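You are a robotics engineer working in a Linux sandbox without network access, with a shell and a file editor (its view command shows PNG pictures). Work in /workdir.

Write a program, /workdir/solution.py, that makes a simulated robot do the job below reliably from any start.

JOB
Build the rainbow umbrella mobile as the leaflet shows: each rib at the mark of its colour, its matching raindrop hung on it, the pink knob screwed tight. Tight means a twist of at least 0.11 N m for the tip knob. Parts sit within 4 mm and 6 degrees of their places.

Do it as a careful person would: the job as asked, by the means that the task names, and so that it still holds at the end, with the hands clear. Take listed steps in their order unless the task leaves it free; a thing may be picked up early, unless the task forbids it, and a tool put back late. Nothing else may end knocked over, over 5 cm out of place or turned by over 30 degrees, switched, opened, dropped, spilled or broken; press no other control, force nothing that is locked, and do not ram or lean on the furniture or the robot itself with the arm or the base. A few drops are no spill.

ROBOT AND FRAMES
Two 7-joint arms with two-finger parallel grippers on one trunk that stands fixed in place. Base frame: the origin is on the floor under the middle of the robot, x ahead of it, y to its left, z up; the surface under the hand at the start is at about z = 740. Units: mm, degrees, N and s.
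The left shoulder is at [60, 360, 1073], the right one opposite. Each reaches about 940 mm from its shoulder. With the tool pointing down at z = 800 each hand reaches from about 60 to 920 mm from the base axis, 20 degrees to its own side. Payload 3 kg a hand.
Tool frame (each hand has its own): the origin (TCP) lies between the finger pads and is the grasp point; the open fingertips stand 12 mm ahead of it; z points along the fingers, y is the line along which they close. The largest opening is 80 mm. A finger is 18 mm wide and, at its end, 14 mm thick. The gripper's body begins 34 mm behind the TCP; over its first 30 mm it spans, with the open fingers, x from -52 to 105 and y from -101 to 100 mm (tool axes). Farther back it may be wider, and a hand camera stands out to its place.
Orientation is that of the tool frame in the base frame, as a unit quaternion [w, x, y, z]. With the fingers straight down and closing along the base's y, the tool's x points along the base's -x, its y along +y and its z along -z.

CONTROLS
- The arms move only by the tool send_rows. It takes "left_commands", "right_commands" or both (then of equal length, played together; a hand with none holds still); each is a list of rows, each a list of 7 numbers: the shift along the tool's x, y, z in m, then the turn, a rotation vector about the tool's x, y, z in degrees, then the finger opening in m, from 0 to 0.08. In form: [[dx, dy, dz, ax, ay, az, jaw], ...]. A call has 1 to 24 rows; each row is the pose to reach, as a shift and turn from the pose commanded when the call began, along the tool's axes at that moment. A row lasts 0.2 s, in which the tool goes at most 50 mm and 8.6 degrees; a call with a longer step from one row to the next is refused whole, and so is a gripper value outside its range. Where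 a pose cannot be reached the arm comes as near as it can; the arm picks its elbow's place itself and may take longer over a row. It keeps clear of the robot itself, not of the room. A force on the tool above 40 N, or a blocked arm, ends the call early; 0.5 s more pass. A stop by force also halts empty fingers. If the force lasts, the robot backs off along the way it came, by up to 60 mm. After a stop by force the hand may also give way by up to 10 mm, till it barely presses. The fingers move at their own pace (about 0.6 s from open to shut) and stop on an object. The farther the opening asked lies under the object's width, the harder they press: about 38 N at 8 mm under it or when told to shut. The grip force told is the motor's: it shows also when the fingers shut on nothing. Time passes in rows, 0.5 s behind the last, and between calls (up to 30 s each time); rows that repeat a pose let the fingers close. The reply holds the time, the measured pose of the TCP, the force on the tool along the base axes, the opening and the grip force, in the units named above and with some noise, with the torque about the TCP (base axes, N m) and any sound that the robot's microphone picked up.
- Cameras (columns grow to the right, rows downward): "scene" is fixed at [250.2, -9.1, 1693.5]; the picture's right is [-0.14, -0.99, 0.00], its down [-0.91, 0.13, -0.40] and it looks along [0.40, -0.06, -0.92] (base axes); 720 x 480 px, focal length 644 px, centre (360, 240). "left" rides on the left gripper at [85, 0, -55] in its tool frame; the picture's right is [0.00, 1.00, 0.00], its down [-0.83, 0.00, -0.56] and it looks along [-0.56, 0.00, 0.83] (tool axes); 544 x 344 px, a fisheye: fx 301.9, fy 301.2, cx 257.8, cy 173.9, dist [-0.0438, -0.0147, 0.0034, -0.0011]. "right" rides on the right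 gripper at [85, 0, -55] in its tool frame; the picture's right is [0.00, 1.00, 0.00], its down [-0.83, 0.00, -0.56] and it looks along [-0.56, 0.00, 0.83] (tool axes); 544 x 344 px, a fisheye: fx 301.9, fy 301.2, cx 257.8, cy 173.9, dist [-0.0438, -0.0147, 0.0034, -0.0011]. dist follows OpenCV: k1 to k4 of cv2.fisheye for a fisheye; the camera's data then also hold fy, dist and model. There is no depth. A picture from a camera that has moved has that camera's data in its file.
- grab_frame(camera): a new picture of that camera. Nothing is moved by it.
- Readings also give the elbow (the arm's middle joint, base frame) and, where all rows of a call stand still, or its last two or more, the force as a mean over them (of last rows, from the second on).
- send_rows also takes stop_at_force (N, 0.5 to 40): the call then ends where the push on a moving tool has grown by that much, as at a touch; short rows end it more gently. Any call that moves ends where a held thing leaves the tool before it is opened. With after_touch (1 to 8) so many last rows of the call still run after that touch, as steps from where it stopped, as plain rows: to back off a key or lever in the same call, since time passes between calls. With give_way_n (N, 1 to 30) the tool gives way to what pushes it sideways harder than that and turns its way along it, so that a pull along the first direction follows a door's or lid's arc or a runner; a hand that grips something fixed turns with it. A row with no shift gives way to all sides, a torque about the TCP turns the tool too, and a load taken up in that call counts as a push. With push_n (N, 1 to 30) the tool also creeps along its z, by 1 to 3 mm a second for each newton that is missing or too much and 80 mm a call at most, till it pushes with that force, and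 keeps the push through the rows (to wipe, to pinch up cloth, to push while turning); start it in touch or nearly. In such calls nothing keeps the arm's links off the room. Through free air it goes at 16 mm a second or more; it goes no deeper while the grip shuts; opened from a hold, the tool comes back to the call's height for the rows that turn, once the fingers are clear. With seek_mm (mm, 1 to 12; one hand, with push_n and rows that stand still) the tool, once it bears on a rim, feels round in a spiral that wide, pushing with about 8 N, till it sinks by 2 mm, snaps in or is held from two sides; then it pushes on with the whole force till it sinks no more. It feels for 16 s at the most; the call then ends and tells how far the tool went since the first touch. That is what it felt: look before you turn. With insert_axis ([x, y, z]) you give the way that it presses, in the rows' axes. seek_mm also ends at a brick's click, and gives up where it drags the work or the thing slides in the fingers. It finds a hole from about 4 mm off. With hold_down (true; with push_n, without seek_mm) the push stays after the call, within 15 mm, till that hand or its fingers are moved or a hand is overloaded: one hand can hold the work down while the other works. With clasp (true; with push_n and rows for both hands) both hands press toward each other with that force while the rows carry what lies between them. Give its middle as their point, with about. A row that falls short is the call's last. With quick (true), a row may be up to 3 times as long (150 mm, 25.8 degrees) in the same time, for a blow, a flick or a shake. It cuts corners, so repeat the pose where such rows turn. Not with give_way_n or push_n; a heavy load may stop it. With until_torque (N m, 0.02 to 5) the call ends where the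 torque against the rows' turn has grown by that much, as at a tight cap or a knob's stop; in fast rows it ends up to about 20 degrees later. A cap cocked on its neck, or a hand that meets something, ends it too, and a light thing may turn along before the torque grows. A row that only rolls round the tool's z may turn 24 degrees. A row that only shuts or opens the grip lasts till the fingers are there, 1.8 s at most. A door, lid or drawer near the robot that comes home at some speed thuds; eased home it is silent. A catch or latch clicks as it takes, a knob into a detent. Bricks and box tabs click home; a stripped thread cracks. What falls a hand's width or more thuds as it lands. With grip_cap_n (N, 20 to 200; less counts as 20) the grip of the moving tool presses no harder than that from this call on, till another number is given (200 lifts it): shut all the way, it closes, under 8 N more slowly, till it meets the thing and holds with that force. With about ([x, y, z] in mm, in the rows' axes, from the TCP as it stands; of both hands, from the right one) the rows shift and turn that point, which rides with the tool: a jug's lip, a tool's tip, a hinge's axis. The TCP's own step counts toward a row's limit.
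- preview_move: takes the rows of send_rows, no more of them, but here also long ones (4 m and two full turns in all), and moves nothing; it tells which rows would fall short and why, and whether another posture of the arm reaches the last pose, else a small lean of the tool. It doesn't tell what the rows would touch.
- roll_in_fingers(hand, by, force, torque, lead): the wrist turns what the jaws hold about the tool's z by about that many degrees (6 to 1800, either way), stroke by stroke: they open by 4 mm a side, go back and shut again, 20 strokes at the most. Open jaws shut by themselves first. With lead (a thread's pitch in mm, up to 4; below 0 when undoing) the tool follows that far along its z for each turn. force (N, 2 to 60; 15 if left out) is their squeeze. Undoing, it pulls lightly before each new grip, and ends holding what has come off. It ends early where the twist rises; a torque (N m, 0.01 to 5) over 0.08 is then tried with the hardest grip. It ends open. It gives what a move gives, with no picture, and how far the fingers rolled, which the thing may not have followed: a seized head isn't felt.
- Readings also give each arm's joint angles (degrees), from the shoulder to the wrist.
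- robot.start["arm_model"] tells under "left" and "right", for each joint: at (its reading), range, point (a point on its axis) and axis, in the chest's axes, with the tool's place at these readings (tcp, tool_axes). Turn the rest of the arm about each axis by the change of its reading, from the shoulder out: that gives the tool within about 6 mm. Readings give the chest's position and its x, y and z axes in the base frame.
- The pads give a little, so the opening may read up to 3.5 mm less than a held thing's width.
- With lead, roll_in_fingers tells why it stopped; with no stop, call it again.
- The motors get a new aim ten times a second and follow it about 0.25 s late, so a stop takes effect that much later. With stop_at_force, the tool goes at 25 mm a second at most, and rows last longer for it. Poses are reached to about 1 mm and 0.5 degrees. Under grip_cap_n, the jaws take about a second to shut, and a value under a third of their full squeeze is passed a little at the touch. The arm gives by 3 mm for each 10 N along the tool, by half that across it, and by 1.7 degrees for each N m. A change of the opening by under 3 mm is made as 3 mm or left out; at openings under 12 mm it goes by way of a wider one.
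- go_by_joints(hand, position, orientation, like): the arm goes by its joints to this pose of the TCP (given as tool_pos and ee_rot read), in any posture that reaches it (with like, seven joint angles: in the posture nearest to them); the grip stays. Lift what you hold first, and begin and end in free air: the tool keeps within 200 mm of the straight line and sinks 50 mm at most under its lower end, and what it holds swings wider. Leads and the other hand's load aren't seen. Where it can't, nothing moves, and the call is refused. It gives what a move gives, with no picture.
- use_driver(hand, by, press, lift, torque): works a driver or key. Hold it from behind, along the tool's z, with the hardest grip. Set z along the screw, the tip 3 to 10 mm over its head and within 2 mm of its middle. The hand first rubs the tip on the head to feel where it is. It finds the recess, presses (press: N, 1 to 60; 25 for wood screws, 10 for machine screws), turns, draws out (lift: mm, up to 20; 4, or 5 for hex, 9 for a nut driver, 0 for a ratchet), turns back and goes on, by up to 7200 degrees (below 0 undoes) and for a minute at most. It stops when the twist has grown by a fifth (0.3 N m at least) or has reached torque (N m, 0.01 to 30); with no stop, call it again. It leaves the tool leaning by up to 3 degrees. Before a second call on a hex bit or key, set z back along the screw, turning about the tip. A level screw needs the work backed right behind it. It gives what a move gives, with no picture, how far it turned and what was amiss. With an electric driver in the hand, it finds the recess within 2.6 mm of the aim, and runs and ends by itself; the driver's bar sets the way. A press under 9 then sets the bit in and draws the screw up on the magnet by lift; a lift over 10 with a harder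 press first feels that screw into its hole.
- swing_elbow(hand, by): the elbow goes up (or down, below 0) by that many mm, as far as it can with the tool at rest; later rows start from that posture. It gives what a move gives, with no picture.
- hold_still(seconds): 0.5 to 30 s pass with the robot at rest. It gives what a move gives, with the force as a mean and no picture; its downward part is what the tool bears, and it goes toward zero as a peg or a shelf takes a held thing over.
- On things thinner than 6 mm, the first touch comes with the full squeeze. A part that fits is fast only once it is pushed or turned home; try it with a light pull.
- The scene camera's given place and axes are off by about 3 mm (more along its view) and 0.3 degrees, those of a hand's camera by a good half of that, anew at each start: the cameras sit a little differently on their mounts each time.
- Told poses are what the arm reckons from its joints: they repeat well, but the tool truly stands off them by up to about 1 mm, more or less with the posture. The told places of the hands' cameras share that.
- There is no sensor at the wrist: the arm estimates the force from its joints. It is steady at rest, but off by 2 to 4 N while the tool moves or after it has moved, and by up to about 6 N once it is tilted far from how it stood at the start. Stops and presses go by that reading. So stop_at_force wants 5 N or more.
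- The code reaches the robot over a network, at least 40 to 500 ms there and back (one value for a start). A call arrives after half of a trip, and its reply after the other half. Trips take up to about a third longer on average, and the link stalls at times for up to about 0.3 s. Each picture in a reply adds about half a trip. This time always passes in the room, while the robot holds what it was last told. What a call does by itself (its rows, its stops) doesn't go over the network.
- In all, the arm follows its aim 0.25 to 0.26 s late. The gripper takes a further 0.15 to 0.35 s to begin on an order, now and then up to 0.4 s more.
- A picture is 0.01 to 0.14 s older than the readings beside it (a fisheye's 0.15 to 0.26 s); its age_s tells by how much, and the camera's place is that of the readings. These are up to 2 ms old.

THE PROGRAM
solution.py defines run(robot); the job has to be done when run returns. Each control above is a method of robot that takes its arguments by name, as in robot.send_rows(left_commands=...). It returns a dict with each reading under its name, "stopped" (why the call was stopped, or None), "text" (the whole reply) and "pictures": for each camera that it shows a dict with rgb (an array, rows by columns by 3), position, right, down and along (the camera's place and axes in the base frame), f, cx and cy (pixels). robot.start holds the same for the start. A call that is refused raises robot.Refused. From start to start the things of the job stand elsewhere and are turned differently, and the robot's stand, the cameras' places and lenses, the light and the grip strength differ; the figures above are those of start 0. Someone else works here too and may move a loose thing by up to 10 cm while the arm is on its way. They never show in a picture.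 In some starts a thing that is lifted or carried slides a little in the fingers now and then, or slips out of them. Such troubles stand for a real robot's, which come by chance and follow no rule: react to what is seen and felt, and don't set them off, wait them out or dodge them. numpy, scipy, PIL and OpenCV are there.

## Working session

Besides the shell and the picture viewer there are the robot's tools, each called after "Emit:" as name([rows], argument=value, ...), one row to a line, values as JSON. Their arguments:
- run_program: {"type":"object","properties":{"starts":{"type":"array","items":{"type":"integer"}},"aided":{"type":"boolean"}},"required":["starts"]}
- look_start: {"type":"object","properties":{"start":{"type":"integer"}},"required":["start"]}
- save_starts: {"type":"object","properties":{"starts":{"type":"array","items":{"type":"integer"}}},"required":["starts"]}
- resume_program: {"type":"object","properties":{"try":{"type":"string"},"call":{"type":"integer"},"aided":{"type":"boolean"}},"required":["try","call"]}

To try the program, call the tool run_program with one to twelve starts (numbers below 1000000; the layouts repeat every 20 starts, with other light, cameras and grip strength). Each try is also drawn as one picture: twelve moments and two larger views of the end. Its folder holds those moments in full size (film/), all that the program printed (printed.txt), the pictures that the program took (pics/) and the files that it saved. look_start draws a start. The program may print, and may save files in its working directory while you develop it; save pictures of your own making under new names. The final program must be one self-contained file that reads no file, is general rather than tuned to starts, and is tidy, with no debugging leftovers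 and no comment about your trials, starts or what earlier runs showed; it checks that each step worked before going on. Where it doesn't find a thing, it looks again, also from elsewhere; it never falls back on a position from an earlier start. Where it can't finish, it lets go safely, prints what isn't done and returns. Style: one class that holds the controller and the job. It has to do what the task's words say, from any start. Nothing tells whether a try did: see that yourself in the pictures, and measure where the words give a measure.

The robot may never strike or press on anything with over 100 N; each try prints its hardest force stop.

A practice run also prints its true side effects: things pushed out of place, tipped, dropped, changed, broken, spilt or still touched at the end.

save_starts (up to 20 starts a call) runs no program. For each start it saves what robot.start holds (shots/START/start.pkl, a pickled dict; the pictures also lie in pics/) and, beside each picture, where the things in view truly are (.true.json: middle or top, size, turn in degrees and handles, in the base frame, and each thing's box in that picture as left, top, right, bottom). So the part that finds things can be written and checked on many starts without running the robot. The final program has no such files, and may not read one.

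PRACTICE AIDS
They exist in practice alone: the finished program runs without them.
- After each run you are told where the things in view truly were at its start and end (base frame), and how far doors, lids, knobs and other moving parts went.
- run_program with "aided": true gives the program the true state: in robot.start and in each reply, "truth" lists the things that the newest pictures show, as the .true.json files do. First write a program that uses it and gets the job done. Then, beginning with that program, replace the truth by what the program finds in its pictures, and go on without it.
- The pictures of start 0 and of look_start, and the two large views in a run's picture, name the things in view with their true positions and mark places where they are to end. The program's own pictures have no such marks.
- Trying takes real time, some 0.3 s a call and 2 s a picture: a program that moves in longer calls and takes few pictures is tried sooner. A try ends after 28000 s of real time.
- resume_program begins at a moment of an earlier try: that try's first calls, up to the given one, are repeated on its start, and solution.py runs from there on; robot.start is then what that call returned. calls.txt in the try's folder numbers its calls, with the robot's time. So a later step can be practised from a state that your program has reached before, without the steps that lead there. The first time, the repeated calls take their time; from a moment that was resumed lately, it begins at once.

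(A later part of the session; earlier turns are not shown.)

```bash
cd /workdir; sed -n 430,800p src/3_job.py
```

```text
        def find_near(least):
            views = self.views_round(self.pose(name))
            return views and self.find(views, name, least)

        if name in self.lost:
            self.racked.discard(name)
            if not (find_near(0.55) or self.find(self.overview(), name, 0.35) and find_near(0.45)):
                raise Trouble(f"the {name} was not found")
            self.lost.remove(name)

    def see_stand(self, view):
        """Makes sure of the stand's pose, last by its hub alone, as the ribs have play."""
        self.set_pose("stand", upright(self.pose("stand"), HUB_TOP))
        if not (self.locate([view], "stand", [3, 3, 0.3, 0.1, 0.1, 2], 0.5, reaches=(9, 6, 4, 2.5, 2))
                or self.find([view], "stand", 0.35)):
            raise Trouble("the stand is not to be seen", "stand")
        pose, share, found = self.match([view], ["stand"], [1, 1, 0.3, 0.1, 0.1, 1], reaches=(3, 2, 2))
        if share > 0.6 and found > 20:
            self.set_pose("stand", pose)

    def see_rib(self, views, name):
        """Finds how a mounted rib sits in its slot."""
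        guess = slot_pose(self.pose("stand"), self.things[name]["tone"]) @ turn(y=SAG)
        if not self.locate(views, name, [1, 1, 1, 2, 3, 2], 0.55, guess=guess, reaches=(12, 8, 5, 3, 2, 2)):
            raise Trouble(f"the {name} is not to be seen in its slot", name)

    def survey(self, _):
        views = self.overview()
        for kind in FLAT:
            if not self.find_rack(views, kind):
                raise Trouble(f"the {kind}s were not found")
        x, left, right = self.pose("rib rack")[0, 3], self.pose("rib rack")[1, 3], self.pose("raindrop rack")[1, 3]
        self.area = ((GRID > (x - 200.0, right - 290.0)) & (GRID < (x + 280.0, left + 200.0))).all(2)
        for name in ("stand", "ring", "knob"):
            if not self.find(views, name):
                raise Trouble(f"the {name} was not found")
        y = (left + right) / 2 - 2.0
        reached = [SHOULDER[hand][0] + np.sqrt(farthest ** 2 - (y - SHOULDER[hand][1]) ** 2)
                   for hand, farthest in (("left", 726.0), ("right", 595.0))]
        self.site = shift(min(x - 50.0, *reached), y, HUB_TOP)
        self.vacated["right"] = shift(z=12.0) @ self.free_place("ring") @ DOWN

    # -------------------------------------------------------------- picking up and setting down

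    def astray(self, name):
        return kind_of(name) in FLAT and name not in self.racked

    def grips(self, name):
        if name != "stand":
            return GRIPS[kind_of(name)] + (SPARE_GRIPS[kind_of(name)] if self.astray(name) else [])
        if "knob" in self.mounted:
            return round_grips(KNOB_SEAT + 16.0, 25.0)
        if len(self.mounted) > 1:
            return round_grips((KNOB_SEAT if "ring" in self.mounted else RING_SEAT) + 14.0, 5.0)
        return round_grips(48.0, 14.0)

    def access(self, hands, grip, tool, points):
        """For each of the hands that gets at this pose of the tool, how well it does."""
        if tool[2, 2] > -np.cos(np.radians(55.0)) or self.overreach(tool) > 100.0:
            return {}
        hands = [hand for hand in hands
                 if self.strain(hand, tool) < 1.0 and apart(tool, self.rest(OTHER[hand])) > 220.0]
        gap = 10.0 * bool(hands)
        for pose in (shift(z=4.0 * by_edge(grip.tool)) @ tool,
                     *(shift(z=height) @ tool @ shift(z=-50.0) for height in (30.0, 60.0, 90.0, 120.0))):
            if gap > 1.5:
                gap = min(gap, room(pose, grip.width + 14.0, points))
        merit = gap - min(self.overreach(tool), 20.0) - 0.05 * self.overreach(tool) - 1.5 * lean(tool)
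        return {hand: merit - self.strain(hand, tool) for hand in hands if gap > 1.5}

    def best_grip(self, name, hands=HANDS, goal=None, worst=LAY):
        """The hand and the grip that suit best, also at `goal`; None if there are none."""
        grips, points, options = self.grips(name), self.surroundings(name), []
        for rank, grip in enumerate(grips):
            tool = self.pose(name) @ grip.tool
            merits = self.access(hands if grip.use <= worst else [], grip, tool, points)
            for hand in merits if goal is None else self.access(merits, grip, goal @ grip.tool, points):
                fitter = OTHER[hand] if grip.use == PASS else hand
                cost = 70.0 * grip.use or 1.5 * lean(grip.tool) * (lean(grip.tool) > 10.0)
                cost += 40.0 * (fitter != FITTER.get(kind_of(name), fitter)) + 25.0 * self.tried[name, hand, rank]
                cost += 0.002 * abs(self.yaw(hand, tool) - self.yaw(hand, self.tool(hand)))
                options.append((merits[hand] - cost, rank, hand))
        if not options:
            return None
        _, rank, hand = max(options)
        return hand, rank

    def would_do(self, moved, pose, test):
        """Whether a thing would stand free at another pose, and `test()` hold."""
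        before = self.pose(moved)
        self.set_pose(moved, shift(z=6.0) @ pose)
        free = KDTree(self.surroundings(moved)).query(self.skin(self.body(moved)))[0].min() > 5.5
        self.set_pose(moved, pose)
        result = free and test()
        self.set_pose(moved, before)
        return result

    def make_way(self, name):
        """Moves the stand aside, between the racks, so that a part near it can be taken."""
        stand, middle = self.pose("stand"), shift(self.pose("rib rack")[0, 3], self.site[1, 3], HUB_TOP)
        places = [shift(x, y) @ middle @ turn(z=bearing(stand[:3, 0]))
                  for x in (-130, -85, -40, 0, 45) for y in (-50, 0, 45, 85)]
        for worst in (PASS, LAY):
            for place in sorted(places, key=lambda place: apart(place, stand)):
                if apart(place, self.pose(name)) > apart(stand, self.pose(name)) + 20.0 \
                        and all(self.best_grip("stand", [hand], place) for hand in HANDS) \
                        and self.would_do("stand", place, lambda: self.best_grip(name, worst=worst)):
                    self.move_stand(place)
                    raise Trouble(f"the stand was in the way of the {name}", name)

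    def lay_out(self, hand):
        """Puts a part that can't be used as it is held on a rack, turned so that it can be taken better."""
        name, grip = self.held[hand]
        start = self.vacated[hand] @ inv(grip)
        skin = carry(start, self.things[name]["shape"]["skin"])
        foot = shift(*((skin.min(0) + skin.max(0)) / 2)[:2], skin[:, 2].min())
        for angle in sorted(range(-180, 180, 30), key=abs):
            for rack in (kind_of(name), *FLAT):
                for x in (0.0, -55.0, 55.0):
                    pose = shift(x, 0.0, 0.5) @ shift(*spot(self.pose(rack + " rack"))) @ turn(z=angle) @ inv(foot) @ start
                    if self.access([hand], self.grip[hand], pose @ grip, self.surroundings(name)) \
                            and self.would_do(name, pose, lambda: self.best_grip(name, worst=PASS)):
                        self.set_down(hand, pose @ grip)
                        raise Trouble(f"the {name} had to be laid out", name)
        self.set_down(hand, self.vacated[hand])
        raise Blocked(f"there is no room to lay out the {name}", name)

    def see_before_grip(self, view, name):
        """Finds a thing from close by; tells whether it is where it was thought to be."""
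        before, seen = self.pose(name), True
        if name == "stand":
            self.see_stand(view)
        elif name in ("ring", "knob"):
            seen = self.locate([view], name, [3, 3, 0.3, 0.1, 0.1, 0.1]) or self.find([view], name)
        elif name in self.racked:
            row = [name] + sorted(key for key in self.racked - {name} if kind_of(key) == kind_of(name))
            pose, share, _ = self.match([view], row, [2, 2, 1, 0.1, 0.1, 0.5])
            seen = self.locate([view], name, [0.5, 0.5, 0.3, 1, 1, 1], guess=pose if share > 0.5 else None,
                               reaches=(3, 2, 2))
        else:
            seen = self.locate([view], name, [0.7, 0.7, 0.7, 0.5, 0.5, 0.5], 0.45, reaches=(10, 6, 4, 2, 2))
        if not seen:
            raise Trouble(f"the {name} is not to be seen", name)
        return apart(before, self.pose(name)) < 8.0

    def shut_on(self, hand, name, grip):
        self.set_fingers(hand, 0.0)
        if abs(self.width(hand) - grip.width) > 2.5 + 0.03 * grip.width:
            raise Trouble(f"the {name} is not between the fingers", name)
        self.grip[hand] = grip
        self.hold(hand, name)

    def take(self, name, hands, goal):
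        """Looks at a thing from close by and grips it; gives the hand."""
        astray = self.astray(name)
        for _ in range(3):
            choice = self.best_grip(name, hands, goal)
            if choice is None:
                if name != "stand":
                    self.make_way(name)
                raise Blocked(f"there is no way to take the {name}", name)
            hand, grip = choice[0], self.grips(name)[choice[1]]
            self.park(OTHER[hand])
            self.opening[hand] = grip.width + 14.0
            self.tried[(name, *choice)] += astray
            self.travel(hand, self.pose(name) @ grip.tool @ shift(z=-50.0), **(GENTLY if astray else {}))
            if self.see_before_grip(self.look(hand), name):
                break
        else:
            raise Trouble(f"the {name} does not stay put")
        tool = self.pose(name) @ grip.tool
        if by_edge(grip.tool):
            self.move(hand, tool @ shift(z=-8.0), **GENTLY)
            self.move(hand, tool @ shift(z=4.0), speed=8.0, stop_at_force=7.0)
            self.set_pose(name, self.tool(hand) @ inv(grip.tool))
        elif not self.move(hand, tool, **GENTLY):
            raise Trouble(f"the fingers met something at the {name}", name)
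        self.shut_on(hand, name, grip)
        if name != "stand":
            self.vacated[hand] = self.tool(hand)
        if kind_of(name) in FLAT:
            self.racked.discard(name)
            self.rise(hand, 25.0)
        return hand

    def hand_over(self, hand):
        """Passes a flat part to the other hand, both leaning alike; gives that hand."""
        (name, own), other = self.held[hand], OTHER[hand]
        pose, axis = shift(*spot(self.site)[:2], 1040.0), own[:3, 2]
        pose[:3, :3] = Rotation.align_vectors([(0, -SIDE[hand], 0), (0, 0, -1)],
                                              unit(np.array([axis + (0, 0, 1), axis - (0, 0, 1)])))[0].as_matrix()
        self.travel(hand, pose @ shift(*-spot(own)) @ own)
        self.check_width(hand)
        grip = min(GRIPS[kind_of(name)], key=lambda grip: lean(grip.tool) + self.strain(other, self.pose(name) @ grip.tool))
        self.opening[other] = 26.0
        self.travel(other, self.pose(name) @ grip.tool @ shift(z=-50.0))
        if not self.locate([self.look(other)], name, [2, 2, 2, 3, 3, 3], 0.4, reaches=(20, 12, 8, 5, 3, 2)):
            raise Trouble(f"the {name} is not to be made out in the fingers")
        self.hold(hand, name)
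        self.go(other, self.pose(name) @ grip.tool, **GENTLY)
        self.shut_on(other, name, grip)
        self.release(hand, self.width(hand) + 14.0)
        self.rise(hand, 60.0)
        return other

    def pick(self, name, hands=HANDS, goal=None):
        """Gets a thing into a hand, held as it is needed; gives that hand."""
        self.search(name)
        hand, unsure = self.holder(name), self.astray(name)
        if hand and name in ("ring", "knob"):
            self.set_down(hand, self.vacated[hand])
        hand = self.holder(name) or self.take(name, hands, goal)
        self.park(OTHER[hand])
        if self.grip[hand].use == LAY:
            self.lay_out(hand)
        if self.grip[hand].use == PASS:
            hand = self.hand_over(hand)
        if unsure:
            self.gauge(hand)
        return hand

    def set_down(self, hand, tool):
        """Lowers the held part till it stands, with the tool at about this pose, and lets go."""
        name = self.held[hand][0]
        self.travel(hand, self.over(hand, tool))
        self.check_width(hand)
        self.move(hand, shift(z=-1.0) @ tool, **GENTLY)
        self.release(hand, self.width(hand) + 14.0)
        if name in ("ring", "knob"):
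            self.set_pose(name, upright(self.pose(name), TABLE))

    def free_place(self, name):
        """A place for a round part beyond the raindrops' rack, away from the other one."""
        other = self.pose("ring" if name == "knob" else "knob")
        places = [shift(x, -125.0, -RACK_HEIGHT) @ upright(self.pose("raindrop rack"), TABLE + RACK_HEIGHT)
                  for x in (-60.0, 60.0)]
        return max(places, key=lambda place: min(apart(place, other), 100.0))

    def move_stand(self, goal):
        """Carries the stand just above the table."""
        hand = self.pick("stand", [hand for hand in HANDS if hand not in self.held], goal)
        self.go(hand, shift(z=7.0) @ self.tool(hand), speed=25.0)
        self.move(hand, self.tool_for(hand, shift(z=7.0) @ goal), speed=25.0, stop_at_force=10.0)
        self.go(hand, shift(z=-7.5) @ self.tool(hand), speed=15.0)
        self.release(hand, self.width(hand) + 24.0)
        self.rise(hand, 60.0)
        self.see_stand(self.look(hand))

    def stand_error(self):
        """The turn that the stand lacks for the left wrist to reach all slots; None if it stands well."""
        stand = self.pose("stand")
        error = (self.wrist("left", self.site) - bearing(stand[:3, 0])) % SECTOR - SECTOR / 2
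        error *= len(self.mounted) < 8
        return None if apart(stand, self.site) < 18.0 and abs(error) < 9.0 else error

    def set_stand(self, _=None):
        self.search("stand")
        for _ in range(3):
            if self.stand_error() is None:
                return
            self.move_stand(self.site @ turn(z=bearing(self.pose("stand")[:3, 0]) + self.stand_error()))
        raise Trouble("the stand does not get to its place")

    def pick_for_stand(self, name):
        """Gets a part into a hand and the stand back to its place; gives the hand."""
        if name in self.racked:
            self.set_stand()
        hand = self.pick(name)
        self.set_stand()
        self.park(OTHER[hand])
        return hand

    def face(self, hand, place):
        """Turns the stand, where need be, so that the hand can bring its part to `place()` on it."""
        stand, tool = self.pose("stand"), self.tool_for(hand, place())
        for steps in (0, 1, -1, 2, -2, 3, -3) * (hand != FITTER[kind_of(self.held[hand][0])]):
            goal = stand @ turn(z=steps * SECTOR)
            if self.strain(hand, goal @ inv(stand) @ tool) < 0.93:
                if steps:
                    self.move_stand(goal)
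                    self.park(OTHER[hand])
                return

    def clear_site(self, name):
        """Sets the ring or the knob aside where it would end under the ribs or in the stand's way."""
        start = spot(self.pose("stand"))
        way = [shift(*(start + part * (spot(self.site) - start))) for part in np.linspace(0, 1, 9)]
        if self.holder(name) or apart(self.pose(name), self.site) < ELBOW_ROOM \
                or min(apart(self.pose(name), pose) for pose in way) < 92.0:
            hand = self.pick(name, ["right"])
            self.set_down(hand, shift(*spot(self.free_place(name))[:2], self.vacated[hand][2, 3])
                          @ turn(z=90.0) @ DOWN)

    # -------------------------------------------------------------- what is in the hand

    def check_width(self, hand):
        if self.width(hand) < 1.5:
            raise Trouble(f"the {self.held[hand][0]} has slipped out")

    def check_grip(self, hand, view, play):
        """Tells whether the held part sits in the fingers as it did, a flat one to within `play`."""
        self.check_width(hand)
        name, tool = self.held[hand][0], self.tool(hand)
        if name in ("ring", "knob"):
            item = {**self.things[name], "shape": hole_shape() if name == "ring" else SHAPES[name]}
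            motion, share, _ = fit([view], [item], [4, 1, 0.2, 0.2, 6 if name == "knob" else 0.2, 0.1],
                                   reaches=(12, 8, 4, 2, 2), frame=tool)
            step = untwist(inv(tool) @ motion @ tool)
            return share > 0.3 and abs(step[0]) < (5.5 if name == "ring" else 3.0) and abs(step[4]) < 5.0
        step = far_end_shift(view, self.things[name])
        return step is not None and norm(step) < play and abs(self.width(hand) - self.squeezed[hand]) < 0.5

    def trim_grip(self, hand, view):
        """Corrects where a flat part is thought to sit in the fingers by its far end."""
        name = self.held[hand][0]
        step = far_end_shift(view, self.things[name]) if kind_of(name) in FLAT else None
        if step is not None:
            self.set_pose(name, shift(*step) @ self.pose(name))
            self.hold(hand, name)

    def gauge(self, hand):
        """Shows a flat part that has slid in the fingers to the other hand's camera."""
        name, other, side = self.held[hand][0], OTHER[hand], SIDE[hand]
        station = shift(self.site[0, 3], self.site[1, 3] + 120.0 * side, 1020.0)
        self.park(other)
        self.travel(hand, station @ DOWN)
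        self.travel(other, station @ shift(-15.0, -165.0 * side, 75.0) @ turn(z=90.0 * side) @ turn(y=-34) @ DOWN)
        view, tool = self.look(other), self.tool(hand)
        self.park(other)
        matches = [self.match([view], [name], [8, 0.8, 8, 0.3, 15, 0.3], tool @ turn(y=angle) @ inv(self.held[hand][1]),
                              frame=tool, reaches=(12, 8, 5, 3, 2)) for angle in range(-40, 41, 10)]
        pose, share, _ = max(matches, key=lambda match: match[2])
        if share < 0.55:
            raise Trouble(f"the {name} is not to be made out in the fingers")
        self.set_pose(name, pose)
        self.hold(hand, name)
        self.trim_grip(hand, self.look(hand))

    def bring(self, hand, way, rib=None):
        """Brings the held part down along the poses `way()`, which move with the stand or a rib."""
        name = self.held[hand][0]
        for play in (1.7, 2.0, 2.5):
            self.travel(hand, self.over(hand, self.tool_for(hand, way()[0])))
            high = self.look(hand)
            self.see_stand(high)
            if self.stand_error() is not None:
                raise Trouble("the stand has been moved")
            if self.check_grip(hand, high, play + 1.0):
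                if rib:
                    self.see_rib([high], rib)
                self.go(hand, *(self.tool_for(hand, pose) for pose in way()))
                low = self.look(hand)
                if rib:
                    self.see_rib([high, low], rib)
                else:
                    self.see_stand(low)
                if self.check_grip(hand, low, play):
                    self.trim_grip(hand, low)
                    return
            if name in ("ring", "knob"):
                break
            self.gauge(hand)
        raise Trouble(f"the {name} slid in the fingers")

    def insert(self, hand, seat, depth):
        """Lowers the held part `depth` into its seat, feeling its way on a rim; tells whether it is in."""
        name, enough = self.held[hand][0], seat[2, 3] + depth / 2
        self.settle(hand, shift(z=depth + 5.0) @ seat)
        self.slide(hand, shift(z=-2.0) @ seat, speed=6.0, stop_at_force=7.0)
        if self.pose(name)[2, 3] > enough:
            self.send(hand, [self.tool(hand)] * 4, push_n=10.0, seek_mm=4.0,
```

```bash
cd /workdir; sed -n 800,1043p src/3_job.py; cat dev/hook.py dev/x9.py dev/mk.sh dev/ed.py
```

```text
            self.send(hand, [self.tool(hand)] * 4, push_n=10.0, seek_mm=4.0,
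                      insert_axis=(-self.tool(hand)[2, :3]).tolist())
        self.check_width(hand)
        return self.pose(name)[2, 3] <= enough

    def is_fast(self, hand):
        """Tries the held part with a light pull."""
        before = self.tool(hand)
        fast = not self.move(hand, shift(z=9.0) @ before, speed=6.0, stop_at_force=6.0)
        self.check_width(hand)
        if fast:
            self.go(hand, before, speed=6.0)
        return fast

    # -------------------------------------------------------------- the leaflet's steps

    def between_ribs(self, hand, height):
        """The tool over the hub, with its camera looking between two ribs."""
        stand = upright(self.pose("stand"), HUB_TOP + height)
        return stand @ turn(z=round((self.wrist(hand, stand) - bearing(stand[:3, 0])) / SECTOR) * SECTOR) @ DOWN

    def on_axis(self, hand, height):
        """The pose for a held round part over the hub."""
        tool = self.between_ribs(hand, height)
        return upright(tool, tool[2, 3]) @ turn(z=-bearing(self.held[hand][1][:3, 0]))

    def mount_rib(self, name):
        def slot():
            return slot_pose(self.pose("stand"), self.things[name]["tone"])

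        hand = self.pick_for_stand(name)
        self.face(hand, slot)
        self.bring(hand, lambda: [slot() @ shift(12.0, 7.0, 40.0)])
        if not self.insert(hand, slot(), TAB_DEPTH):
            raise Trouble(f"the {name} did not go in")
        self.release(hand, 16.0)
        self.rise(hand, 60.0)
        self.go(hand, self.tool(hand) @ shift(y=-45.0))
        view = self.look(hand)
        self.see_stand(view)
        self.see_rib([view], name)
        self.mounted.append(name)

    def put_ring(self, name):
        hand = self.pick_for_stand(name)
        self.bring(hand, lambda: [self.on_axis(hand, STUD_TOP + 25.0)])
        if not self.insert(hand, self.on_axis(hand, RING_SEAT), STUD_TOP - RING_SEAT):
            raise Trouble("the ring did not go over the stud")
        self.release(hand, 50.0)
        self.rise(hand, 50.0)
        view = self.look(hand)
        self.see_stand(view)
        if not self.locate([view], name, [1, 1, 1, 2, 2, 0.1], 0.3, guess=self.pose("stand") @ shift(z=RING_SEAT)):
            raise Trouble("the ring does not lie on the ribs", name)
        self.mounted.append(name)

    def start_knob(self, name):
        hand = self.pick_for_stand(name)
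        self.bring(hand, lambda: [self.on_axis(hand, STUD_TOP + 25.0)])
        if not (self.insert(hand, self.on_axis(hand, STUD_TOP - 3.0), 3.0) or self.is_fast(hand)):
            raise Trouble("the knob did not take on the stud")
        del self.held[hand]
        self.call("roll_in_fingers", hand=hand, by=360, force=15.0, lead=PITCH)
        self.see_knob(hand)
        self.mounted.append(name)

    def see_knob(self, hand):
        """Lets go of the knob and looks at it; gives how far the stand has turned along."""
        before, height = self.pose("stand"), self.pose("knob")[2, 3] - HUB_TOP
        self.set_fingers(hand, 42.0)
        self.rise(hand, 45.0)
        self.roll(hand, SIDE[hand] * (self.readings[hand + "_joint angles"][6] - WRIST_MIDDLE))
        self.straighten(hand)
        self.go(hand, self.between_ribs(hand, KNOB_SEAT + 62.0))
        view = self.look(hand)
        self.see_stand(view)
        if not self.locate([view], "knob", [1, 1, 3, 0.5, 0.5, 0.1], 0.35, reaches=(10, 6, 4, 2, 2),
                           guess=self.pose("stand") @ shift(z=height)):
            raise Trouble("the knob is not on the stud", "knob")
        return -untwist(inv(before) @ self.pose("stand"))[5]

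    def tighten_knob(self, name):
        """Runs the knob home, then turns on till the whole stand turns along, which takes well over TIGHT."""
        hand, home = min(HANDS, key=lambda hand: apart(self.tool(hand), self.site)), False
        self.opening[hand] = 42.0
        for _ in range(10):
            grip = self.between_ribs(hand, KNOB_SEAT + (16.5 if home else 18.0))
            if apart(self.tool(hand), grip) > 8.0:
                self.travel(hand, shift(z=45.0) @ grip)
            self.go(hand, shift(z=45.0) @ grip)
            self.go(hand, grip, **GENTLY)
            if home:
                self.set_fingers(hand, 0.0)
                self.roll(hand, 60.0)
                if self.see_knob(hand) > 20.0 and self.pose(name)[2, 3] < HUB_TOP + KNOB_SEAT + 2.5:
                    return
                home = False
            else:
                reply = self.call("roll_in_fingers", hand=hand, by=720, force=15.0, torque=2 * TIGHT, lead=PITCH)
                home = abs(self.see_knob(hand)) > 15.0 or reply["stopped"]
        raise Trouble("the knob does not get tight")

    def hook(self, hand, name, out, up, tilt=DROP_LEAN):
        """A pose for a raindrop by its notch, with the face outward that suits the wrist."""
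        grip = self.held[hand][1] if hand in self.held else GRIPS["raindrop"][0].tool
        poses = [self.pose(rib_of(name)) @ NOTCH @ shift(out, 0.0, up) @ turn(y=tilt) @ turn(z=side)
                 for side in (-90, 90)]
        return min(poses, key=lambda pose: abs(self.yaw(hand, pose @ grip) - self.wrist(hand, self.pose("stand"))))

    def off_notch(self, name):
        return spot(inv(self.pose(rib_of(name)) @ NOTCH) @ self.pose(name))

    def askew(self, name):
        """The angle by which a hanging raindrop is not square to its rib's slot."""
        pose = inv(slot_pose(self.pose("stand"), self.things[name]["tone"])) @ self.pose(name)
        return min(norm(untwist(pose @ turn(z=side))[3:]) for side in (-90, 90))

    def thread(self, name):
        """Brings a raindrop's hole over the hook's tip and into the notch; gives the hand that holds it."""
        hand, rib = self.pick_for_stand(name), rib_of(name)
        self.face(hand, lambda: self.hook(hand, name, 24.0, 4.0))
        self.bring(hand, lambda: [self.hook(hand, name, 32.0, 12.0, 0.0), self.hook(hand, name, 24.0, 4.0)], rib)
        self.settle(hand, self.hook(hand, name, 19.0, 3.8))
        way = [shift(*(spot(self.hook(hand, name, *point)) - spot(self.pose(name)))) @ self.tool(hand)
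               for point in ((13.0, 3.8), (10.0, 7.5), (0.0, 7.0))]
        self.move(hand, *way, speed=7.0, stop_at_force=7.0)
        self.check_width(hand)
        self.locate([self.look(hand)], rib, [4, 0.5, 0.3, 0.2, 0.2, 0.5], reaches=(20, 10, 5, 3, 2))
        if abs(self.off_notch(name)[0]) > 2.5:
            self.go(hand, shift(*self.pose(rib)[:3, 0] * 28.0) @ self.tool(hand), speed=12.0)
            raise Trouble(f"the {name} did not go over its hook")
        return hand

    def take_hanging(self, name):
        """Grips a raindrop on its hook, drawing its tip away from the rib; gives the hand that holds it."""
        hand, grip = FITTER["raindrop"], GRIPS["raindrop"][0].tool
        self.park(OTHER[hand])
        self.opening[hand] = 16.0
        self.travel(hand, self.hook(hand, name, 0.0, 0.0) @ grip @ shift(z=-40.0))
        view = self.look(hand)
        self.see_stand(view)
        self.see_rib([view], rib_of(name))
        if not self.locate([view], name, [2, 2, 2, 5, 5, 5]):
            raise Trouble(f"the {name} does not hang on its rib", name)
        out = self.off_notch(name)[0]
        self.go(hand, self.hook(hand, name, out - 6.0, 10.0) @ grip, **GENTLY)
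        self.set_fingers(hand, 12.0)
        self.move(hand, self.hook(hand, name, out, 0.0) @ grip, speed=12.0, stop_at_force=8.0)
        self.set_pose(name, self.tool(hand) @ inv(grip))
        self.shut_on(hand, name, GRIPS["raindrop"][0])
        self.slide(hand, self.hook(hand, name, 0.0, 3.0), speed=8.0, stop_at_force=7.0)
        return hand

    def hang_raindrop(self, name):
        self.search("stand")
        self.search(name)
        on_hook = not self.holder(name) and norm(self.off_notch(name)) < 7.0
        hand = self.take_hanging(name) if on_hook else self.thread(name)
        hanging = self.hook(hand, name, 0.0, 0.0)
        self.slide(hand, self.hook(hand, name, -1.5, -0.7), speed=8.0, stop_at_force=7.0)
        self.release(hand, 12.0)
        self.opening[hand] = 22.0
        self.rise(hand, 40.0)
        if not self.locate([self.look(hand)], name, [2, 2, 2, 5, 5, 5], guess=upright(hanging, hanging[2, 3])):
            raise Trouble(f"the {name} does not hang on its rib", name)
        if self.askew(name) > ASKEW:
            raise Trouble(f"the {name} hangs askew")
        self.mounted.append(name)

    def inspect(self, _):
        """Looks the mobile over from all sides and hangs anew the raindrops that have been disturbed."""
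        views = self.views_round(self.pose("stand"))
        self.see_stand(views[0])
        amiss = [name for name in RAINDROPS
                 if not self.locate(views, name, [2, 2, 2, 5, 5, 5], 0.5) or self.askew(name) > ASKEW + 1.0]
        if amiss:
            self.mounted = [name for name in self.mounted if name not in amiss]
            self.stage(self.hang_raindrop, list(amiss))
            raise Trouble(f"not in place: {', '.join(amiss)}")

    def leave(self, _):
        """Sets down what is still held and takes the hands away."""
        for hand in sorted(HANDS, key=lambda hand: hand in self.held):
            if hand in self.held:
                self.set_down(hand, self.vacated[hand])
            self.park(hand)

    # -------------------------------------------------------------- the whole

    def recover(self):
        """Gets the hands clear after a step that did not work."""
        for hand in HANDS:
            if hand in self.held and (self.width(hand) < 1.5 or self.held[hand][0] == "stand"):
                self.lost.add(self.held.pop(hand)[0])
            if self.over(hand, self.tool(hand))[2, 3] > self.tool(hand)[2, 3] + 3.0:
                if hand not in self.held:
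                    self.set_fingers(hand, min(self.width(hand) + 8.0, 80.0))
                self.move(hand, self.tool(hand) @ shift(z=-30.0), speed=40.0)
                self.move(hand, self.over(hand, self.tool(hand)), speed=60.0)

    def attempt(self, step, name):
        """Does a step, anew where it goes wrong; tells whether it worked."""
        for _ in range(TRIES):
            try:
                if self.troubled:
                    self.recover()
                self.troubled = False
                step(name)
                return True
            except (Trouble, self.robot.Refused) as trouble:
                print(f"{name}: {trouble}")
                self.troubled = True
                self.lost.update({getattr(trouble, "missing", None)} - {None})
                if isinstance(trouble, Blocked):
                    break
        return False

    def stage(self, step, names):
        """Does a step for each name, putting off those that can't be done yet; strikes out those done."""
        while names:
            for name in names:
                if self.attempt(step, name):
                    names.remove(name)
                    break
                if self.held:
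                    return False
            else:
                return False
        return True

    def run(self):
        stages = [(self.survey, ["table"]), (self.clear_site, ["knob", "ring"]),
                  (self.set_stand, ["stand"]), (self.mount_rib, list(RIBS)),
                  (self.put_ring, ["ring"]), (self.start_knob, ["knob"]), (self.tighten_knob, ["knob"]),
                  (self.hang_raindrop, list(RAINDROPS)), (self.inspect, ["mobile"])]
        all(self.stage(step, names) for step, names in stages)
        self.attempt(self.leave, "hands")
        for step, names in stages:
            if names:
                print(f"not done: {step.__name__.replace('_', ' ')} ({', '.join(names)})")


def run(robot):
    MobileBuilder(robot).run()


# ================================================================== dev hook
import pickle as _pk, time as _tm, traceback as _tb, os as _os, sys as _sys
np.set_printoptions(suppress=True, linewidth=220, precision=2)
_LOG = []; _REC = []; _FITS = []; _STATES = {}; _B = []
_init0 = MobileBuilder.__init__
def _init(self, robot): _init0(self, robot); _B.append(self)
MobileBuilder.__init__ = _init
def _snap(b):
    import copy
    d = {k: copy.deepcopy(v) for k, v in vars(b).items() if k not in ('robot', 'readings', 'things')}
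    d['things'] = {n: dict(t, shape=_name(t), pose=t['pose'].copy()) for n, t in b.things.items()}
    return d
def restore(robot, run, call):
    'call: numbered as in that run\'s own log'
    b = MobileBuilder(robot); d = _pk.load(open(f'/workdir/runs/{run}/states.pkl', 'rb'))[call]
    vars(b).update(d)
    for t in b.things.values(): t['shape'] = SHAPES[t['shape']]
    rec = _pk.load(open(f'/workdir/runs/{run}/rec.pkl', 'rb'))
    for r in rec[:call + 1]: b.readings.update(r[2])
    b.readings.update(robot.start)
    return b
def log(*a): _LOG.append(' '.join(str(x) for x in a))
def brief(p): return np.round([*spot(p), *Rotation.from_matrix(p[:3,:3]).as_euler('ZYX',degrees=True)],1)
class Spy:
    def __init__(s, robot, replay=None):
        s.r = robot; s.replay = replay or []; s.start = s.replay[0][2] if s.replay else robot.start; s.n = 0; s.h = 'left'
        _REC.append(('start', {}, s.start))
    def __getattr__(s, name):
        if name == 'Refused': return s.r.Refused
        def f(**kw):
            if _B: _STATES[s.n] = _snap(_B[-1])
            s.n += 1
            if s.n < len(s.replay):
                rep = s.replay[s.n][2]
                assert s.replay[s.n][0] == name, ('replay differs', s.n, name, s.replay[s.n][0])
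            else:
                try: rep = getattr(s.r, name)(**kw)
                except Exception as e:
                    log(f'#{s.n}', name, 'REFUSED', e); raise
            _REC.append((name, kw, rep))
            h = s.h = kw.get('hand') or ('left' if 'left_commands' in kw else 'right' if 'right_commands' in kw else s.h)
            o = {k: v for k, v in kw.items() if not k.endswith('_commands')}
            if name == 'grab_frame': log(f'#{s.n} picture', kw['camera'], *[l for l in rep['text'].split('\n') if l.startswith('heard')])
            elif h + '_tool_pos' in rep:
                log(f'#{s.n}', name[:4], h[0], len(kw.get(h + '_commands', [])), o or '', 'p', np.array(rep[h + '_tool_pos']), 'F', np.array(rep[h + '_ft_force']), 'M', rep[h + '_moment'][2], 'w', rep[h + '_grip_width'], 't', rep['clock'], 'STOP ' + str(rep['stopped'])[:90] if rep['stopped'] else '')
                extra = [l for l in rep['text'].split('\n') if not l.startswith(('left', 'right', 'clock', 'chest', 'stopped', 'stops so far'))]
                if extra: log('     text:', ' | '.join(extra)[:400])
            return rep
        return f
_fit0 = fit
def _name(it):
    for k, v in SHAPES.items():
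        if it['shape'] is v: return k
    return 'pads'
def fit(views, items, slack, others=(), **kw):
    r = _fit0(views, items, slack, others, **kw)
    fr = kw.get('frame'); fr = items[0]['pose'] if fr is None else fr
    log(f'   fit{len(_FITS)}', _name(items[0]), items[0]['tone'], f'x{len(items)} v{len(views)}', 'd', untwist(inv(fr) @ r[0] @ fr), 'share %.2f n %d' % r[1:3], 'at', brief(r[0] @ fr))
    _FITS.append(dict(views=list(views), items=[dict(i) for i in items], others=[dict(i) for i in others], slack=slack, kw=kw, out=r))
    return r
def _finish():
    open('log.txt', 'w').write('\n'.join(_LOG) + '\n')
    _pk.dump(_REC, open('rec.pkl', 'wb')); _pk.dump(_STATES, open('states.pkl', 'wb'))
    if _os.environ.get('KEEPFITS'): _pk.dump(_FITS, open('fits.pkl', 'wb'))
_run0 = globals().get('run')
RESUME = None
def run(robot):
    replay = None
    if RESUME: replay = _pk.load(open(f'/workdir/runs/{RESUME[0]}/rec.pkl', 'rb'))[:RESUME[1] + 1]
    try: (globals().get('experiment') or _run0)(Spy(robot, replay))
    except Exception: log(_tb.format_exc()); print(_tb.format_exc()[-500:])
    finally: _finish()

_print0 = print
def print(*a): log('PRINT', *a); _print0(*a)
_att0 = MobileBuilder.attempt
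def _att(self, step, *a): log('=====', step.__name__, *a); return _att0(self, step, *a)
MobileBuilder.attempt = _att
_fes0 = far_end_shift
def far_end_shift(view, item):
    r = _fes0(view, item); log('   far end', None if r is None else view['tool'][:3, :3].T @ r); return r
_ask0 = MobileBuilder.askew
def _ask(self, name): r = _ask0(self, name); log('ASKEW', name, round(r, 1), self.off_notch(name)); return r
MobileBuilder.askew = _ask

# deliberate slip-outs in the ordinary job
_take0 = MobileBuilder.take
P_SLIP = {'rib': 0.3, 'raindrop': 0.3}
def _take(self, name, hands, goal):
    if not hasattr(self, 'rng'): self.rng = np.random.default_rng(int(abs(self.robot.start['left_tool_pos'][0]) * 10)); self.tried = set()
    hand = _take0(self, name, hands, goal)
    log('TOOK', name, hand, brief(self.held[hand][1]), 'awkward' if awkward(self.held[hand][1]) else '')
    if name not in self.tried and self.rng.random() < P_SLIP.get(kind_of(name), 0.0):
        self.tried.add(name)
        self.go(hand, shift(*self.rng.normal(size=2) * 1.5, self.rng.uniform(0, 130)) @ self.tool(hand))
        log('DROP', name, brief(self.pose(name)))
        self.set_fingers(hand, 12.0 + self.width(hand)); self.set_fingers(hand, 0.0)
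        self.check_width(hand)
    self.tried.add(name)
    return hand
MobileBuilder.take = _take
_srch0 = MobileBuilder.search
def _srch(self, name):
    was = name in self.lost; _srch0(self, name)
    if was: log('FOUND', name, brief(self.pose(name)))
MobileBuilder.search = _srch
#!/bin/bash
# mk.sh [experiment files]: dev build
cd /workdir; cat src/*.py dev/hook.py "$@" > solution.py; python3 -c "import ast;ast.parse(open('solution.py').read())"
class Ed:
    def __init__(s,p): s.p=p; s.s=open(p).read()
    def rep(s,a,b,new):
        i=s.s.index(a); j=s.s.index(b,i) if b else len(s.s); s.s=s.s[:i]+new+s.s[j:]
    def sub(s,a,b):
        assert s.s.count(a)==1,(a,s.s.count(a)); s.s=s.s.replace(a,b)
    def save(s): open(s.p,'w').write(s.s)
```

```bash
cd /workdir; grep -h "STOP" runs/0{14,15,16,17,18,19,20}_*/log.txt | sed 's/.*STOP//' | cut -c1-60 | sed 's/[0-9.]\+/N/g' | sort | uniq -c | sort -rn | head -20; grep -h -B2 -A6 "STOP.*\(left the\|slip\|lost\)" runs/020_*/log.txt | cut -c1-260 | head -60
```

```text
    140  stopped in row N (left hand): the force on the tool change
     91  stopped in row N (left hand): it sank and bears again, or i
     29  stopped in row N (right hand): the force on the tool change
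     22  stopped in row N (right hand): the force on the tool chang
     21  the twist at the wrist rose to the torque asked for
     11  stopped in row N (right hand): the torque grew by the amoun
      6  stopped in row N (right hand): it sank and bears again, or 
      5  stopped in row N (left hand): the held thing left the tool;
      4  stopped in row N (left hand): the force on the tool changed
      3  stopped in row N (right hand): the held thing left the tool
      3  stopped in row N (right hand): the arm was blocked; the co
      1  the grip shut on nothing
      1  stopped in row N (right hand): the force on the tool passed
      1  stopped in row N (right hand): the force on the tool passe
      1  stopped in row N (right hand): the arm was blocked (forear
      1  stopped in row N (left hand): the force on the tool passed 
#331 send r 13 {'stop_at_force': 8.0} p [ 569.3 -222.9  821.9] F [ 0.1 -0.4  0.5] M -0.01 w 17.7 t 823.8 
#332 send r 2  p [ 569.1 -223.   821.8] F [-0.2 -0.3  0.6] M -0.01 w 4.0 t 825.4 
#333 send r 4  p [ 569.5 -222.6  846.8] F [-0.7  0.2  0.7] M -0.03 w 0.0 t 826.7 STOP stopped in row 4 (right hand): the held thing left the tool; the commanded pose is now the
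PRINT green raindrop: the right hand did not get where it should
#334 send r 2  p [ 569.5 -222.6  846.8] F [-0.5  0.1  0.6] M -0.03 w 8.0 t 828.3 
#335 send r 6  p [ 569.8 -222.5  877. ] F [-0.6  0.7  0.5] M 0.1 w 8.0 t 830.2 
#336 send r 9  p [ 569.5 -222.6  960.1] F [ 0.  -0.5  0.3] M -0.03 w 8.0 t 832.7 
#337 send r 19  p [ 542.9 -193.4  964.9] F [ 0.   0.4 -1.2] M 0.08 w 80.0 t 837.2 
#338 picture right
--
   far end [ 0.02 -0.    0.01]
   fit246 rib 6 x1 v1 d [-0.86 -0.45  0.24 -0.08 -1.86  0.75] share 0.66 n 92 at [ 552.5  -64.4  828.4 -101.5   -0.4   -0.2]
#455 send r 9  p [ 530.8 -176.7  865.6] F [ 0.7  0.4 -0.4] M -0.11 w 0.0 t 1056.5 STOP stopped in row 9 (right hand): the held thing left the tool; the commanded pose is now the
PRINT purple raindrop: the right hand did not get where it should
#456 send r 2  p [ 530.6 -176.5  865.6] F [ 0.5  0.1 -0.2] M -0.12 w 8.0 t 1058.0 
#457 send r 6  p [ 529.  -184.2  894.3] F [ 1.   0.2 -0.4] M 0.1 w 8.0 t 1060.2 
#458 send r 8  p [ 529.1 -184.2  959.7] F [ 0.5 -0.3 -0.5] M 0.3 w 8.0 t 1062.5 
#459 send r 15  p [ 515.1 -161.9  962.8] F [-1.5 -0.5 -1. ] M 0.1 w 80.0 t 1066.1 
#460 send r 15  p [ 502.4 -141.8  965. ] F [-1.   0.6 -0.8] M -0.05 w 80.0 t 1069.8 
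--
#157 send l 2  p [579.9  60.  805. ] F [-1.7 -0.3 -0.2] M 0.09 w 3.9 t 305.0 
#158 send l 4  p [580.   60.3 830.2] F [ 0.6 -1.5 -1.1] M 0.09 w 3.9 t 306.4 
#159 send l 7  p [579.9  61.7 984. ] F [-0.7 -0.7  0.4] M 0.09 w 0.0 t 308.0 STOP stopped in row 5 (left hand): the held thing left the tool; the commanded pose is now the 
PRINT blue rib: the left hand did not get where it should
#160 send l 17  p [615.4  25.5 965.2] F [-0.1  0.2  0. ] M 0.21 w 80.0 t 312.0 
#161 go_b l 0 {'hand': 'left', 'position': [615.4, 25.5, 965.2], 'orientation': [-0.003, 0.969, -0.245, 0.0], 'like': [31.165785912139274, 24.6, 0.0, 102.2, 0.0, 54.9, -171.0]} p [615.7  25.7 964.9] F [-0.3 -0.8 -1.2] M 0.21 w 80.0 t 313.1 
#162 picture left
#163 send l 12  p [604.7  75.5 965.8] F [-0.3 -1.   0.5] M -0.12 w 80.0 t 316.2 
#164 picture left
--
#174 send l 2  p [684.4  59.8 805.2] F [ 0.8 -0.4  0.9] M 0.08 w 3.9 t 337.2 
#175 send l 4  p [684.5  59.8 830.5] F [ 0.3 -0.7  0.3] M 0.03 w 3.9 t 338.6 
#176 send l 7  p [ 684.1   60.9 1006.6] F [ 0.  -1.3  0.7] M 0.09 w 0.0 t 340.4 STOP stopped in row 7 (left hand): the held thing left the tool; the commanded pose is now the 
     text: heard: thud
PRINT purple rib: the left hand did not get where it should
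#177 send l 16  p [720.1  27.8 965.1] F [ 0.  -1.5 -0.3] M 0.01 w 79.6 t 344.2 
#178 go_b l 0 {'hand': 'left', 'position': [720.1, 27.8, 965.1], 'orientation': [-0.001, 0.978, -0.206, 0.002], 'like': [26.762361268565986, 43.3, 0.0, 74.2, 0.0, 66.5, -167.7]} p [720.   27.9 965.3] F [-0.5 -0.5 -0.6] M 0.07 w 79.6 t 345.5 
#179 picture left
#180 send l 12  p [706.9  76.7 964.7] F [-0.9  0.5 -0.8] M 0.23 w 79.6 t 348.6 
--
#122 send l 13 {'stop_at_force': 8.0} p [719.3 158.8 804.9] F [ 0.2 -0.7  1.1] M 0.03 w 18.6 t 244.9 
#123 send l 2  p [719.3 158.8 805.1] F [ 0.3 -0.5  0.8] M 0.13 w 3.5 t 246.3 
#124 send l 4  p [718.8 158.9 829.5] F [ 1.1 -0.5  0.1] M -0.14 w 0.0 t 247.6 STOP stopped in row 4 (left hand): the held thing left the tool; the commanded pose is now the 
PRINT teal rib: the left hand did not get where it should
#125 send l 2  p [718.8 158.9 829.7] F [ 1.1 -0.3  0.1] M -0.13 w 8.0 t 248.8 
#126 send l 6  p [718.7 159.3 859.3] F [-0.2 -0.1 -0.8] M -0.16 w 8.0 t 250.6 
#127 send l 11  p [718.6 159.  960.6] F [-0.1 -0.4 -0.8] M 0.02 w 8.0 t 253.4 
#128 send l 15  p [757.4 131.6 964.2] F [-0.1  1.   0.6] M 0.0 w 80.0 t 257.0 
#129 picture left
```

```bash
cd /workdir; for r in runs/020_*; do echo "== $r"; cat $r/printed.txt; done; awk '/===== put_ring/,/===== start_knob/' runs/020_start407/log.txt | cut -c1-220 | head -70
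```

```text
== runs/020_start400
green raindrop: the right hand did not get where it should
purple raindrop: the right hand did not get where it should
purple raindrop: there is no way to take the purple raindrop
not done: hang raindrop (purple raindrop)
not done: inspect (mobile)
== runs/020_start401
== runs/020_start402
blue rib: the left hand did not get where it should
blue rib: there is no way to take the blue rib
purple rib: the left hand did not get where it should
blue rib: there is no way to take the blue rib
not done: mount rib (blue rib)
not done: put ring (ring)
not done: start knob (knob)
not done: tighten knob (knob)
not done: hang raindrop (red raindrop, orange raindrop, yellow raindrop, green raindrop, teal raindrop, blue raindrop, purple raindrop)
not done: inspect (mobile)
== runs/020_start403
ring: the ring slid in the fingers
ring: the ring slid in the fingers
== runs/020_start404
blue rib: the left hand did not get where it should
== runs/020_start407
ring: the ring does not lie on the ribs
ring: the ring is not to be seen
ring: the ring was not found
ring: the ring was not found
ring: there is no way to take the ring
not done: put ring (ring)
not done: start knob (knob)
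not done: tighten knob (knob)
not done: hang raindrop (red raindrop, orange raindrop, yellow raindrop, green raindrop, teal raindrop, blue raindrop, purple raindrop)
not done: inspect (mobile)
== runs/020_start409
teal rib: the left hand did not get where it should
red raindrop: the red raindrop hangs askew
== runs/020_start412
===== put_ring ring
#202 send l 3  p [ 616.2 -138.6  959.7] F [ 1.3  0.5 -0.3] M -0.13 w 16.3 t 477.8 
#203 send l 16  p [ 340.1  339.8 1128.9] F [0.6 1.1 0.8] M -0.08 w 16.3 t 482.0 
#204 go_b l 0 {'hand': 'left', 'position': [340.1, 339.8, 1128.9], 'orientation': [0.0, -0.001, 1.0, -0.001], 'like': [4.039393041625416, -54.6, 0.0, 153.4, 0.0, 80.4, 17.9]} p [ 339.9  339.7 1129. ] F [1.1 0.8 0.2] M -0
#205 send r 10  p [ 761.8 -430.   960.6] F [-0.3  0.2  1.4] M 0.08 w 49.8 t 486.3 
#206 send r 6  p [ 761.7 -430.2  805.6] F [0.2 1.5 1.8] M 0.12 w 49.8 t 488.5 
#207 picture right
   fit104 ring 8 x1 v1 d [ 0.74  0.28  0.17  0.01 -0.   -0.  ] share 0.98 n 80 at [ 762.  -430.   740.2   -0.2   -0.     0. ]
#208 send r 13 {'stop_at_force': 8.0} p [ 761.5 -429.8  754.3] F [0.1 1.  2.2] M 0.04 w 49.8 t 492.8 
#209 send r 2  p [ 761.5 -429.7  754.4] F [-0.1  1.   2.2] M 0.07 w 35.6 t 494.7 
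#210 send r 7  p [ 761.1 -429.4  959.9] F [1.3 1.4 1.2] M -0.01 w 35.6 t 497.0 
#211 send r 11  p [589.5 -94.  959.4] F [0.2 0.6 0.8] M 0.07 w 35.6 t 500.1 
#212 picture right
   fit105 stand None x8 v1 d [-0.61  1.45  0.5  -0.03 -0.02 -0.37] share 0.62 n 480 at [592.3 -92.4 828.5 -70.2  -0.   -0. ]
   fit106 stand None x1 v1 d [ 0.28 -0.45 -0.02  0.    0.   -0.17] share 0.76 n 25 at [592.  -92.8 828.5 -70.4  -0.   -0. ]
   fit107 pads 8 x1 v1 d [ 1.47 -0.93  0.02 -0.    0.01 -0.  ] share 1.00 n 18 at [ 590.3  -95.5  959.4  -95.3   -0.1 -179.8]
#213 send r 3  p [592.3 -93.2 946.6] F [0.5 0.  1.9] M 0.0 w 35.6 t 502.6 
#214 picture right
   fit108 stand None x8 v1 d [-0.19  0.75  0.45 -0.04 -0.01  0.14] share 0.61 n 457 at [592.6 -92.4 828.5 -70.2  -0.   -0. ]
   fit109 stand None x1 v1 d [ 0.42 -0.44 -0.02  0.    0.   -0.13] share 0.90 n 27 at [592.4 -93.  828.4 -70.3  -0.   -0. ]
   fit110 pads 8 x1 v1 d [ 0.98 -0.88  0.01  0.    0.01 -0.  ] share 1.00 n 18 at [593.1 -94.3 946.6 -96.1  -0.1 179.9]
#215 send r 7 {'stop_at_force': 8.0} p [592.1 -92.9 925.2] F [0.7 0.  1.2] M 0.08 w 35.6 t 505.8 
#216 send r 3  p [593.3 -93.2 926.6] F [ 0.6 -0.1  0.8] M 0.05 w 35.6 t 507.4 
#217 send r 3  p [592.1 -93.  926.5] F [0.7 0.3 0.5] M 0.01 w 35.6 t 509.0 
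#218 send r 13 {'stop_at_force': 7.0} p [592.3 -92.5 921.3] F [0.8 0.5 1.3] M -0.01 w 35.6 t 511.7 STOP stopped in row 9 (right hand): the force on the tool changed by as much as was asked; the 
#219 send r 4 {'push_n': 10.0, 'seek_mm': 4.0, 'insert_axis': [-0.0014863679679711674, -0.0013365324873289126, 0.9999980021935914]} p [598.  -89.1 900.9] F [-5.1 -2.4 10.5] M -0.06 w 35.6 t 530.5 
     text: the right tool went since the first touch: [5.8, 3.1, -0.3]
#220 send r 2  p [598.1 -89.6 901.1] F [0.5 1.7 1.6] M 0.01 w 49.6 t 532.6 
#221 send r 6  p [598.5 -87.  947.5] F [0.2 1.9 1.9] M -0.04 w 49.6 t 534.9 
#222 picture right
   fit111 stand None x8 v1 d [-0.5   6.5   0.47 -0.06  0.03  1.38] share 0.59 n 423 at [598.3 -90.3 828.5 -69.    0.   -0.1]
   fit112 stand None x1 v1 d [ 0.68 -0.36 -0.03  0.    0.   -0.13] share 0.90 n 28 at [598.2 -91.1 828.4 -69.1   0.   -0.1]
   fit113 ring 8 x1 v1 d [-0.01  0.02 -0.03 -0.28  0.   -0.  ] share 0.07 n 6 at [592.4 -92.9 886.   24.4   0.   -0.3]
PRINT ring: the ring does not lie on the ribs
#223 send r 2  p [598.4 -87.  947.4] F [0.2 1.9 2. ] M -0.02 w 57.6 t 537.5 
#224 send r 6  p [597.9 -87.5 977.4] F [0.4 2.  0.8] M -0.23 w 57.6 t 539.6 
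#225 send r 3  p [597.9 -87.4 977.3] F [0.4 2.  0.9] M -0.21 w 57.6 t 541.2 
#226 send r 6  p [598.3 -89.2 960.3] F [0.8 2.8 2.8] M -0.07 w 49.6 t 543.6 
#227 send r 3  p [598.3 -88.4 950.9] F [0.1 2.1 2.8] M -0.03 w 49.6 t 545.1 
#228 picture right
   fit114 ring 8 x1 v1 d [ 0.18 -0.6   0.08 -0.   -0.   -0.  ] share 0.59 n 43 at [598.4 -89.7 886.8  24.3   0.1  -0.3]
   fit115 ring 8 x1 v1 d [-5.34  3.64 -0.01 -0.    0.    0.  ] share 0.53 n 8 at [ 670.7 -144.4  740.    -0.     0.    -0. ]
   fit116 ring 8 x1 v1 d [ 2.31  5.52  0.02 -0.   -0.    0.  ] share 0.37 n 11 at [886.3 317.5 740.    0.   -0.   -0. ]
   fit117 ring 8 x1 v1 d [-9.02  7.35 -0.    0.    0.    0.  ] share 0.28 n 12 at [733.   33.4 740.    0.    0.    0. ]
   fit118 ring 8 x1 v1 d [-0.73 -2.01  0.    0.   -0.    0.  ] share 0.00 n 0 at [ 817.3 -286.   740.     0.    -0.     0. ]
   fit119 ring 8 x1 v1 d [ 0.  0.  0.  0.  0. -0.] share 0.00 n 0 at [ 754. -282.  740.    0.    0.   -0.]
   fit120 ring 8 x1 v1 d [-5.08  8.79 -0.    0.    0.   -0.  ] share 0.75 n 12 at [750.9 -83.2 740.   -0.    0.    0. ]
   fit121 ring 8 x1 v1 d [ 0.37  0.05  0.   -0.   -0.   -0.  ] share 0.27 n 13 at [854.4 318.1 740.   -0.   -0.   -0. ]
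   fit122 ring 8 x1 v1 d [ 4.93 -3.75 -0.01 -0.    0.    0.  ] share 0.37 n 10 at [534.9  36.2 740.    0.    0.   -0. ]
PRINT ring: the ring is not to be seen
#229 send r 2  p [598.3 -88.3 951.1] F [0.1 2.  2.7] M -0.04 w 57.6 t 547.6 
#230 send r 6  p [598.  -88.6 980.8] F [1.2 1.2 1.8] M -0.1 w 57.6 t 549.7 
#231 send r 3  p [598.  -88.5 980.7] F [1.2 1.2 1.8] M -0.1 w 57.6 t 551.2 
#232 send r 14  p [566.1 -65.2 965.1] F [0.9 0.5 0.5] M 0.03 w 79.6 t 555.0 
#233 picture right
#234 send r 12  p [ 569.  -117.2  965. ] F [0.7 0.5 1.7] M 0.05 w 79.6 t 559.1 
#235 picture right
#236 send r 12  p [ 619.8 -122.1  965.1] F [-0.4  0.5  1.6] M 0.03 w 79.6 t 563.2 
#237 picture right
#238 send r 12  p [635.2 -73.  965.4] F [0.6 0.6 1.3] M -0.06 w 79.6 t 567.2 
#239 go_b r 0 {'hand': 'right', 'position': [635.2, -73.0, 965.4], 'orientation': [-0.003, 0.979, 0.205, 0.002], 'like': [26.427435260262868, 23.3, 0.0, 104.2, 0.0, 53.6, -171.7]} p [634.6 -72.7 965.5] F [ 0.4 -0.4  2.2]
#240 picture right
   fit123 ring 8 x1 v4 d [ 7.41  6.19  0.02 -0.   -0.    0.  ] share 0.35 n 26 at [581.4 316.2 740.    0.   -0.   -0. ]
   fit124 ring 8 x1 v4 d [12.12 -0.7   0.05  0.    0.    0.  ] share 0.36 n 59 at [ 966.1 -166.7  740.1    0.     0.     0. ]
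   fit125 ring 8 x1 v4 d [ 4.08  1.92 -0.02  0.    0.    0.  ] share 0.31 n 51 at [ 948.1 -286.1  740.     0.     0.     0. ]
   fit126 ring 8 x1 v4 d [ 3.29  4.47 -0.   -0.    0.   -0.  ] share 0.17 n 13 at [ 849.3 -423.5  740.    -0.     0.    -0. ]
   fit127 ring 8 x1 v4 d [-2.53 11.53 -0.01 -0.    0.    0.  ] share 0.13 n 14 at [ 877.5 -340.5  740.     0.     0.    -0. ]
   fit128 ring 8 x1 v4 d [ 6.88  2.83  0.01 -0.    0.    0.  ] share 0.29 n 20 at [702.9 314.8 740.    0.    0.   -0. ]
   fit129 ring 8 x1 v4 d [-10.48  16.77  -0.03  -0.    -0.     0.  ] share 0.19 n 10 at [ 637.5 -411.2  740.     0.    -0.    -0. ]
   fit130 ring 8 x1 v4 d [-13.21  37.33  -0.07  -0.    -0.     0.  ] share 0.34 n 56 at [ 944.8 -300.7  739.9    0.    -0.    -0. ]
```

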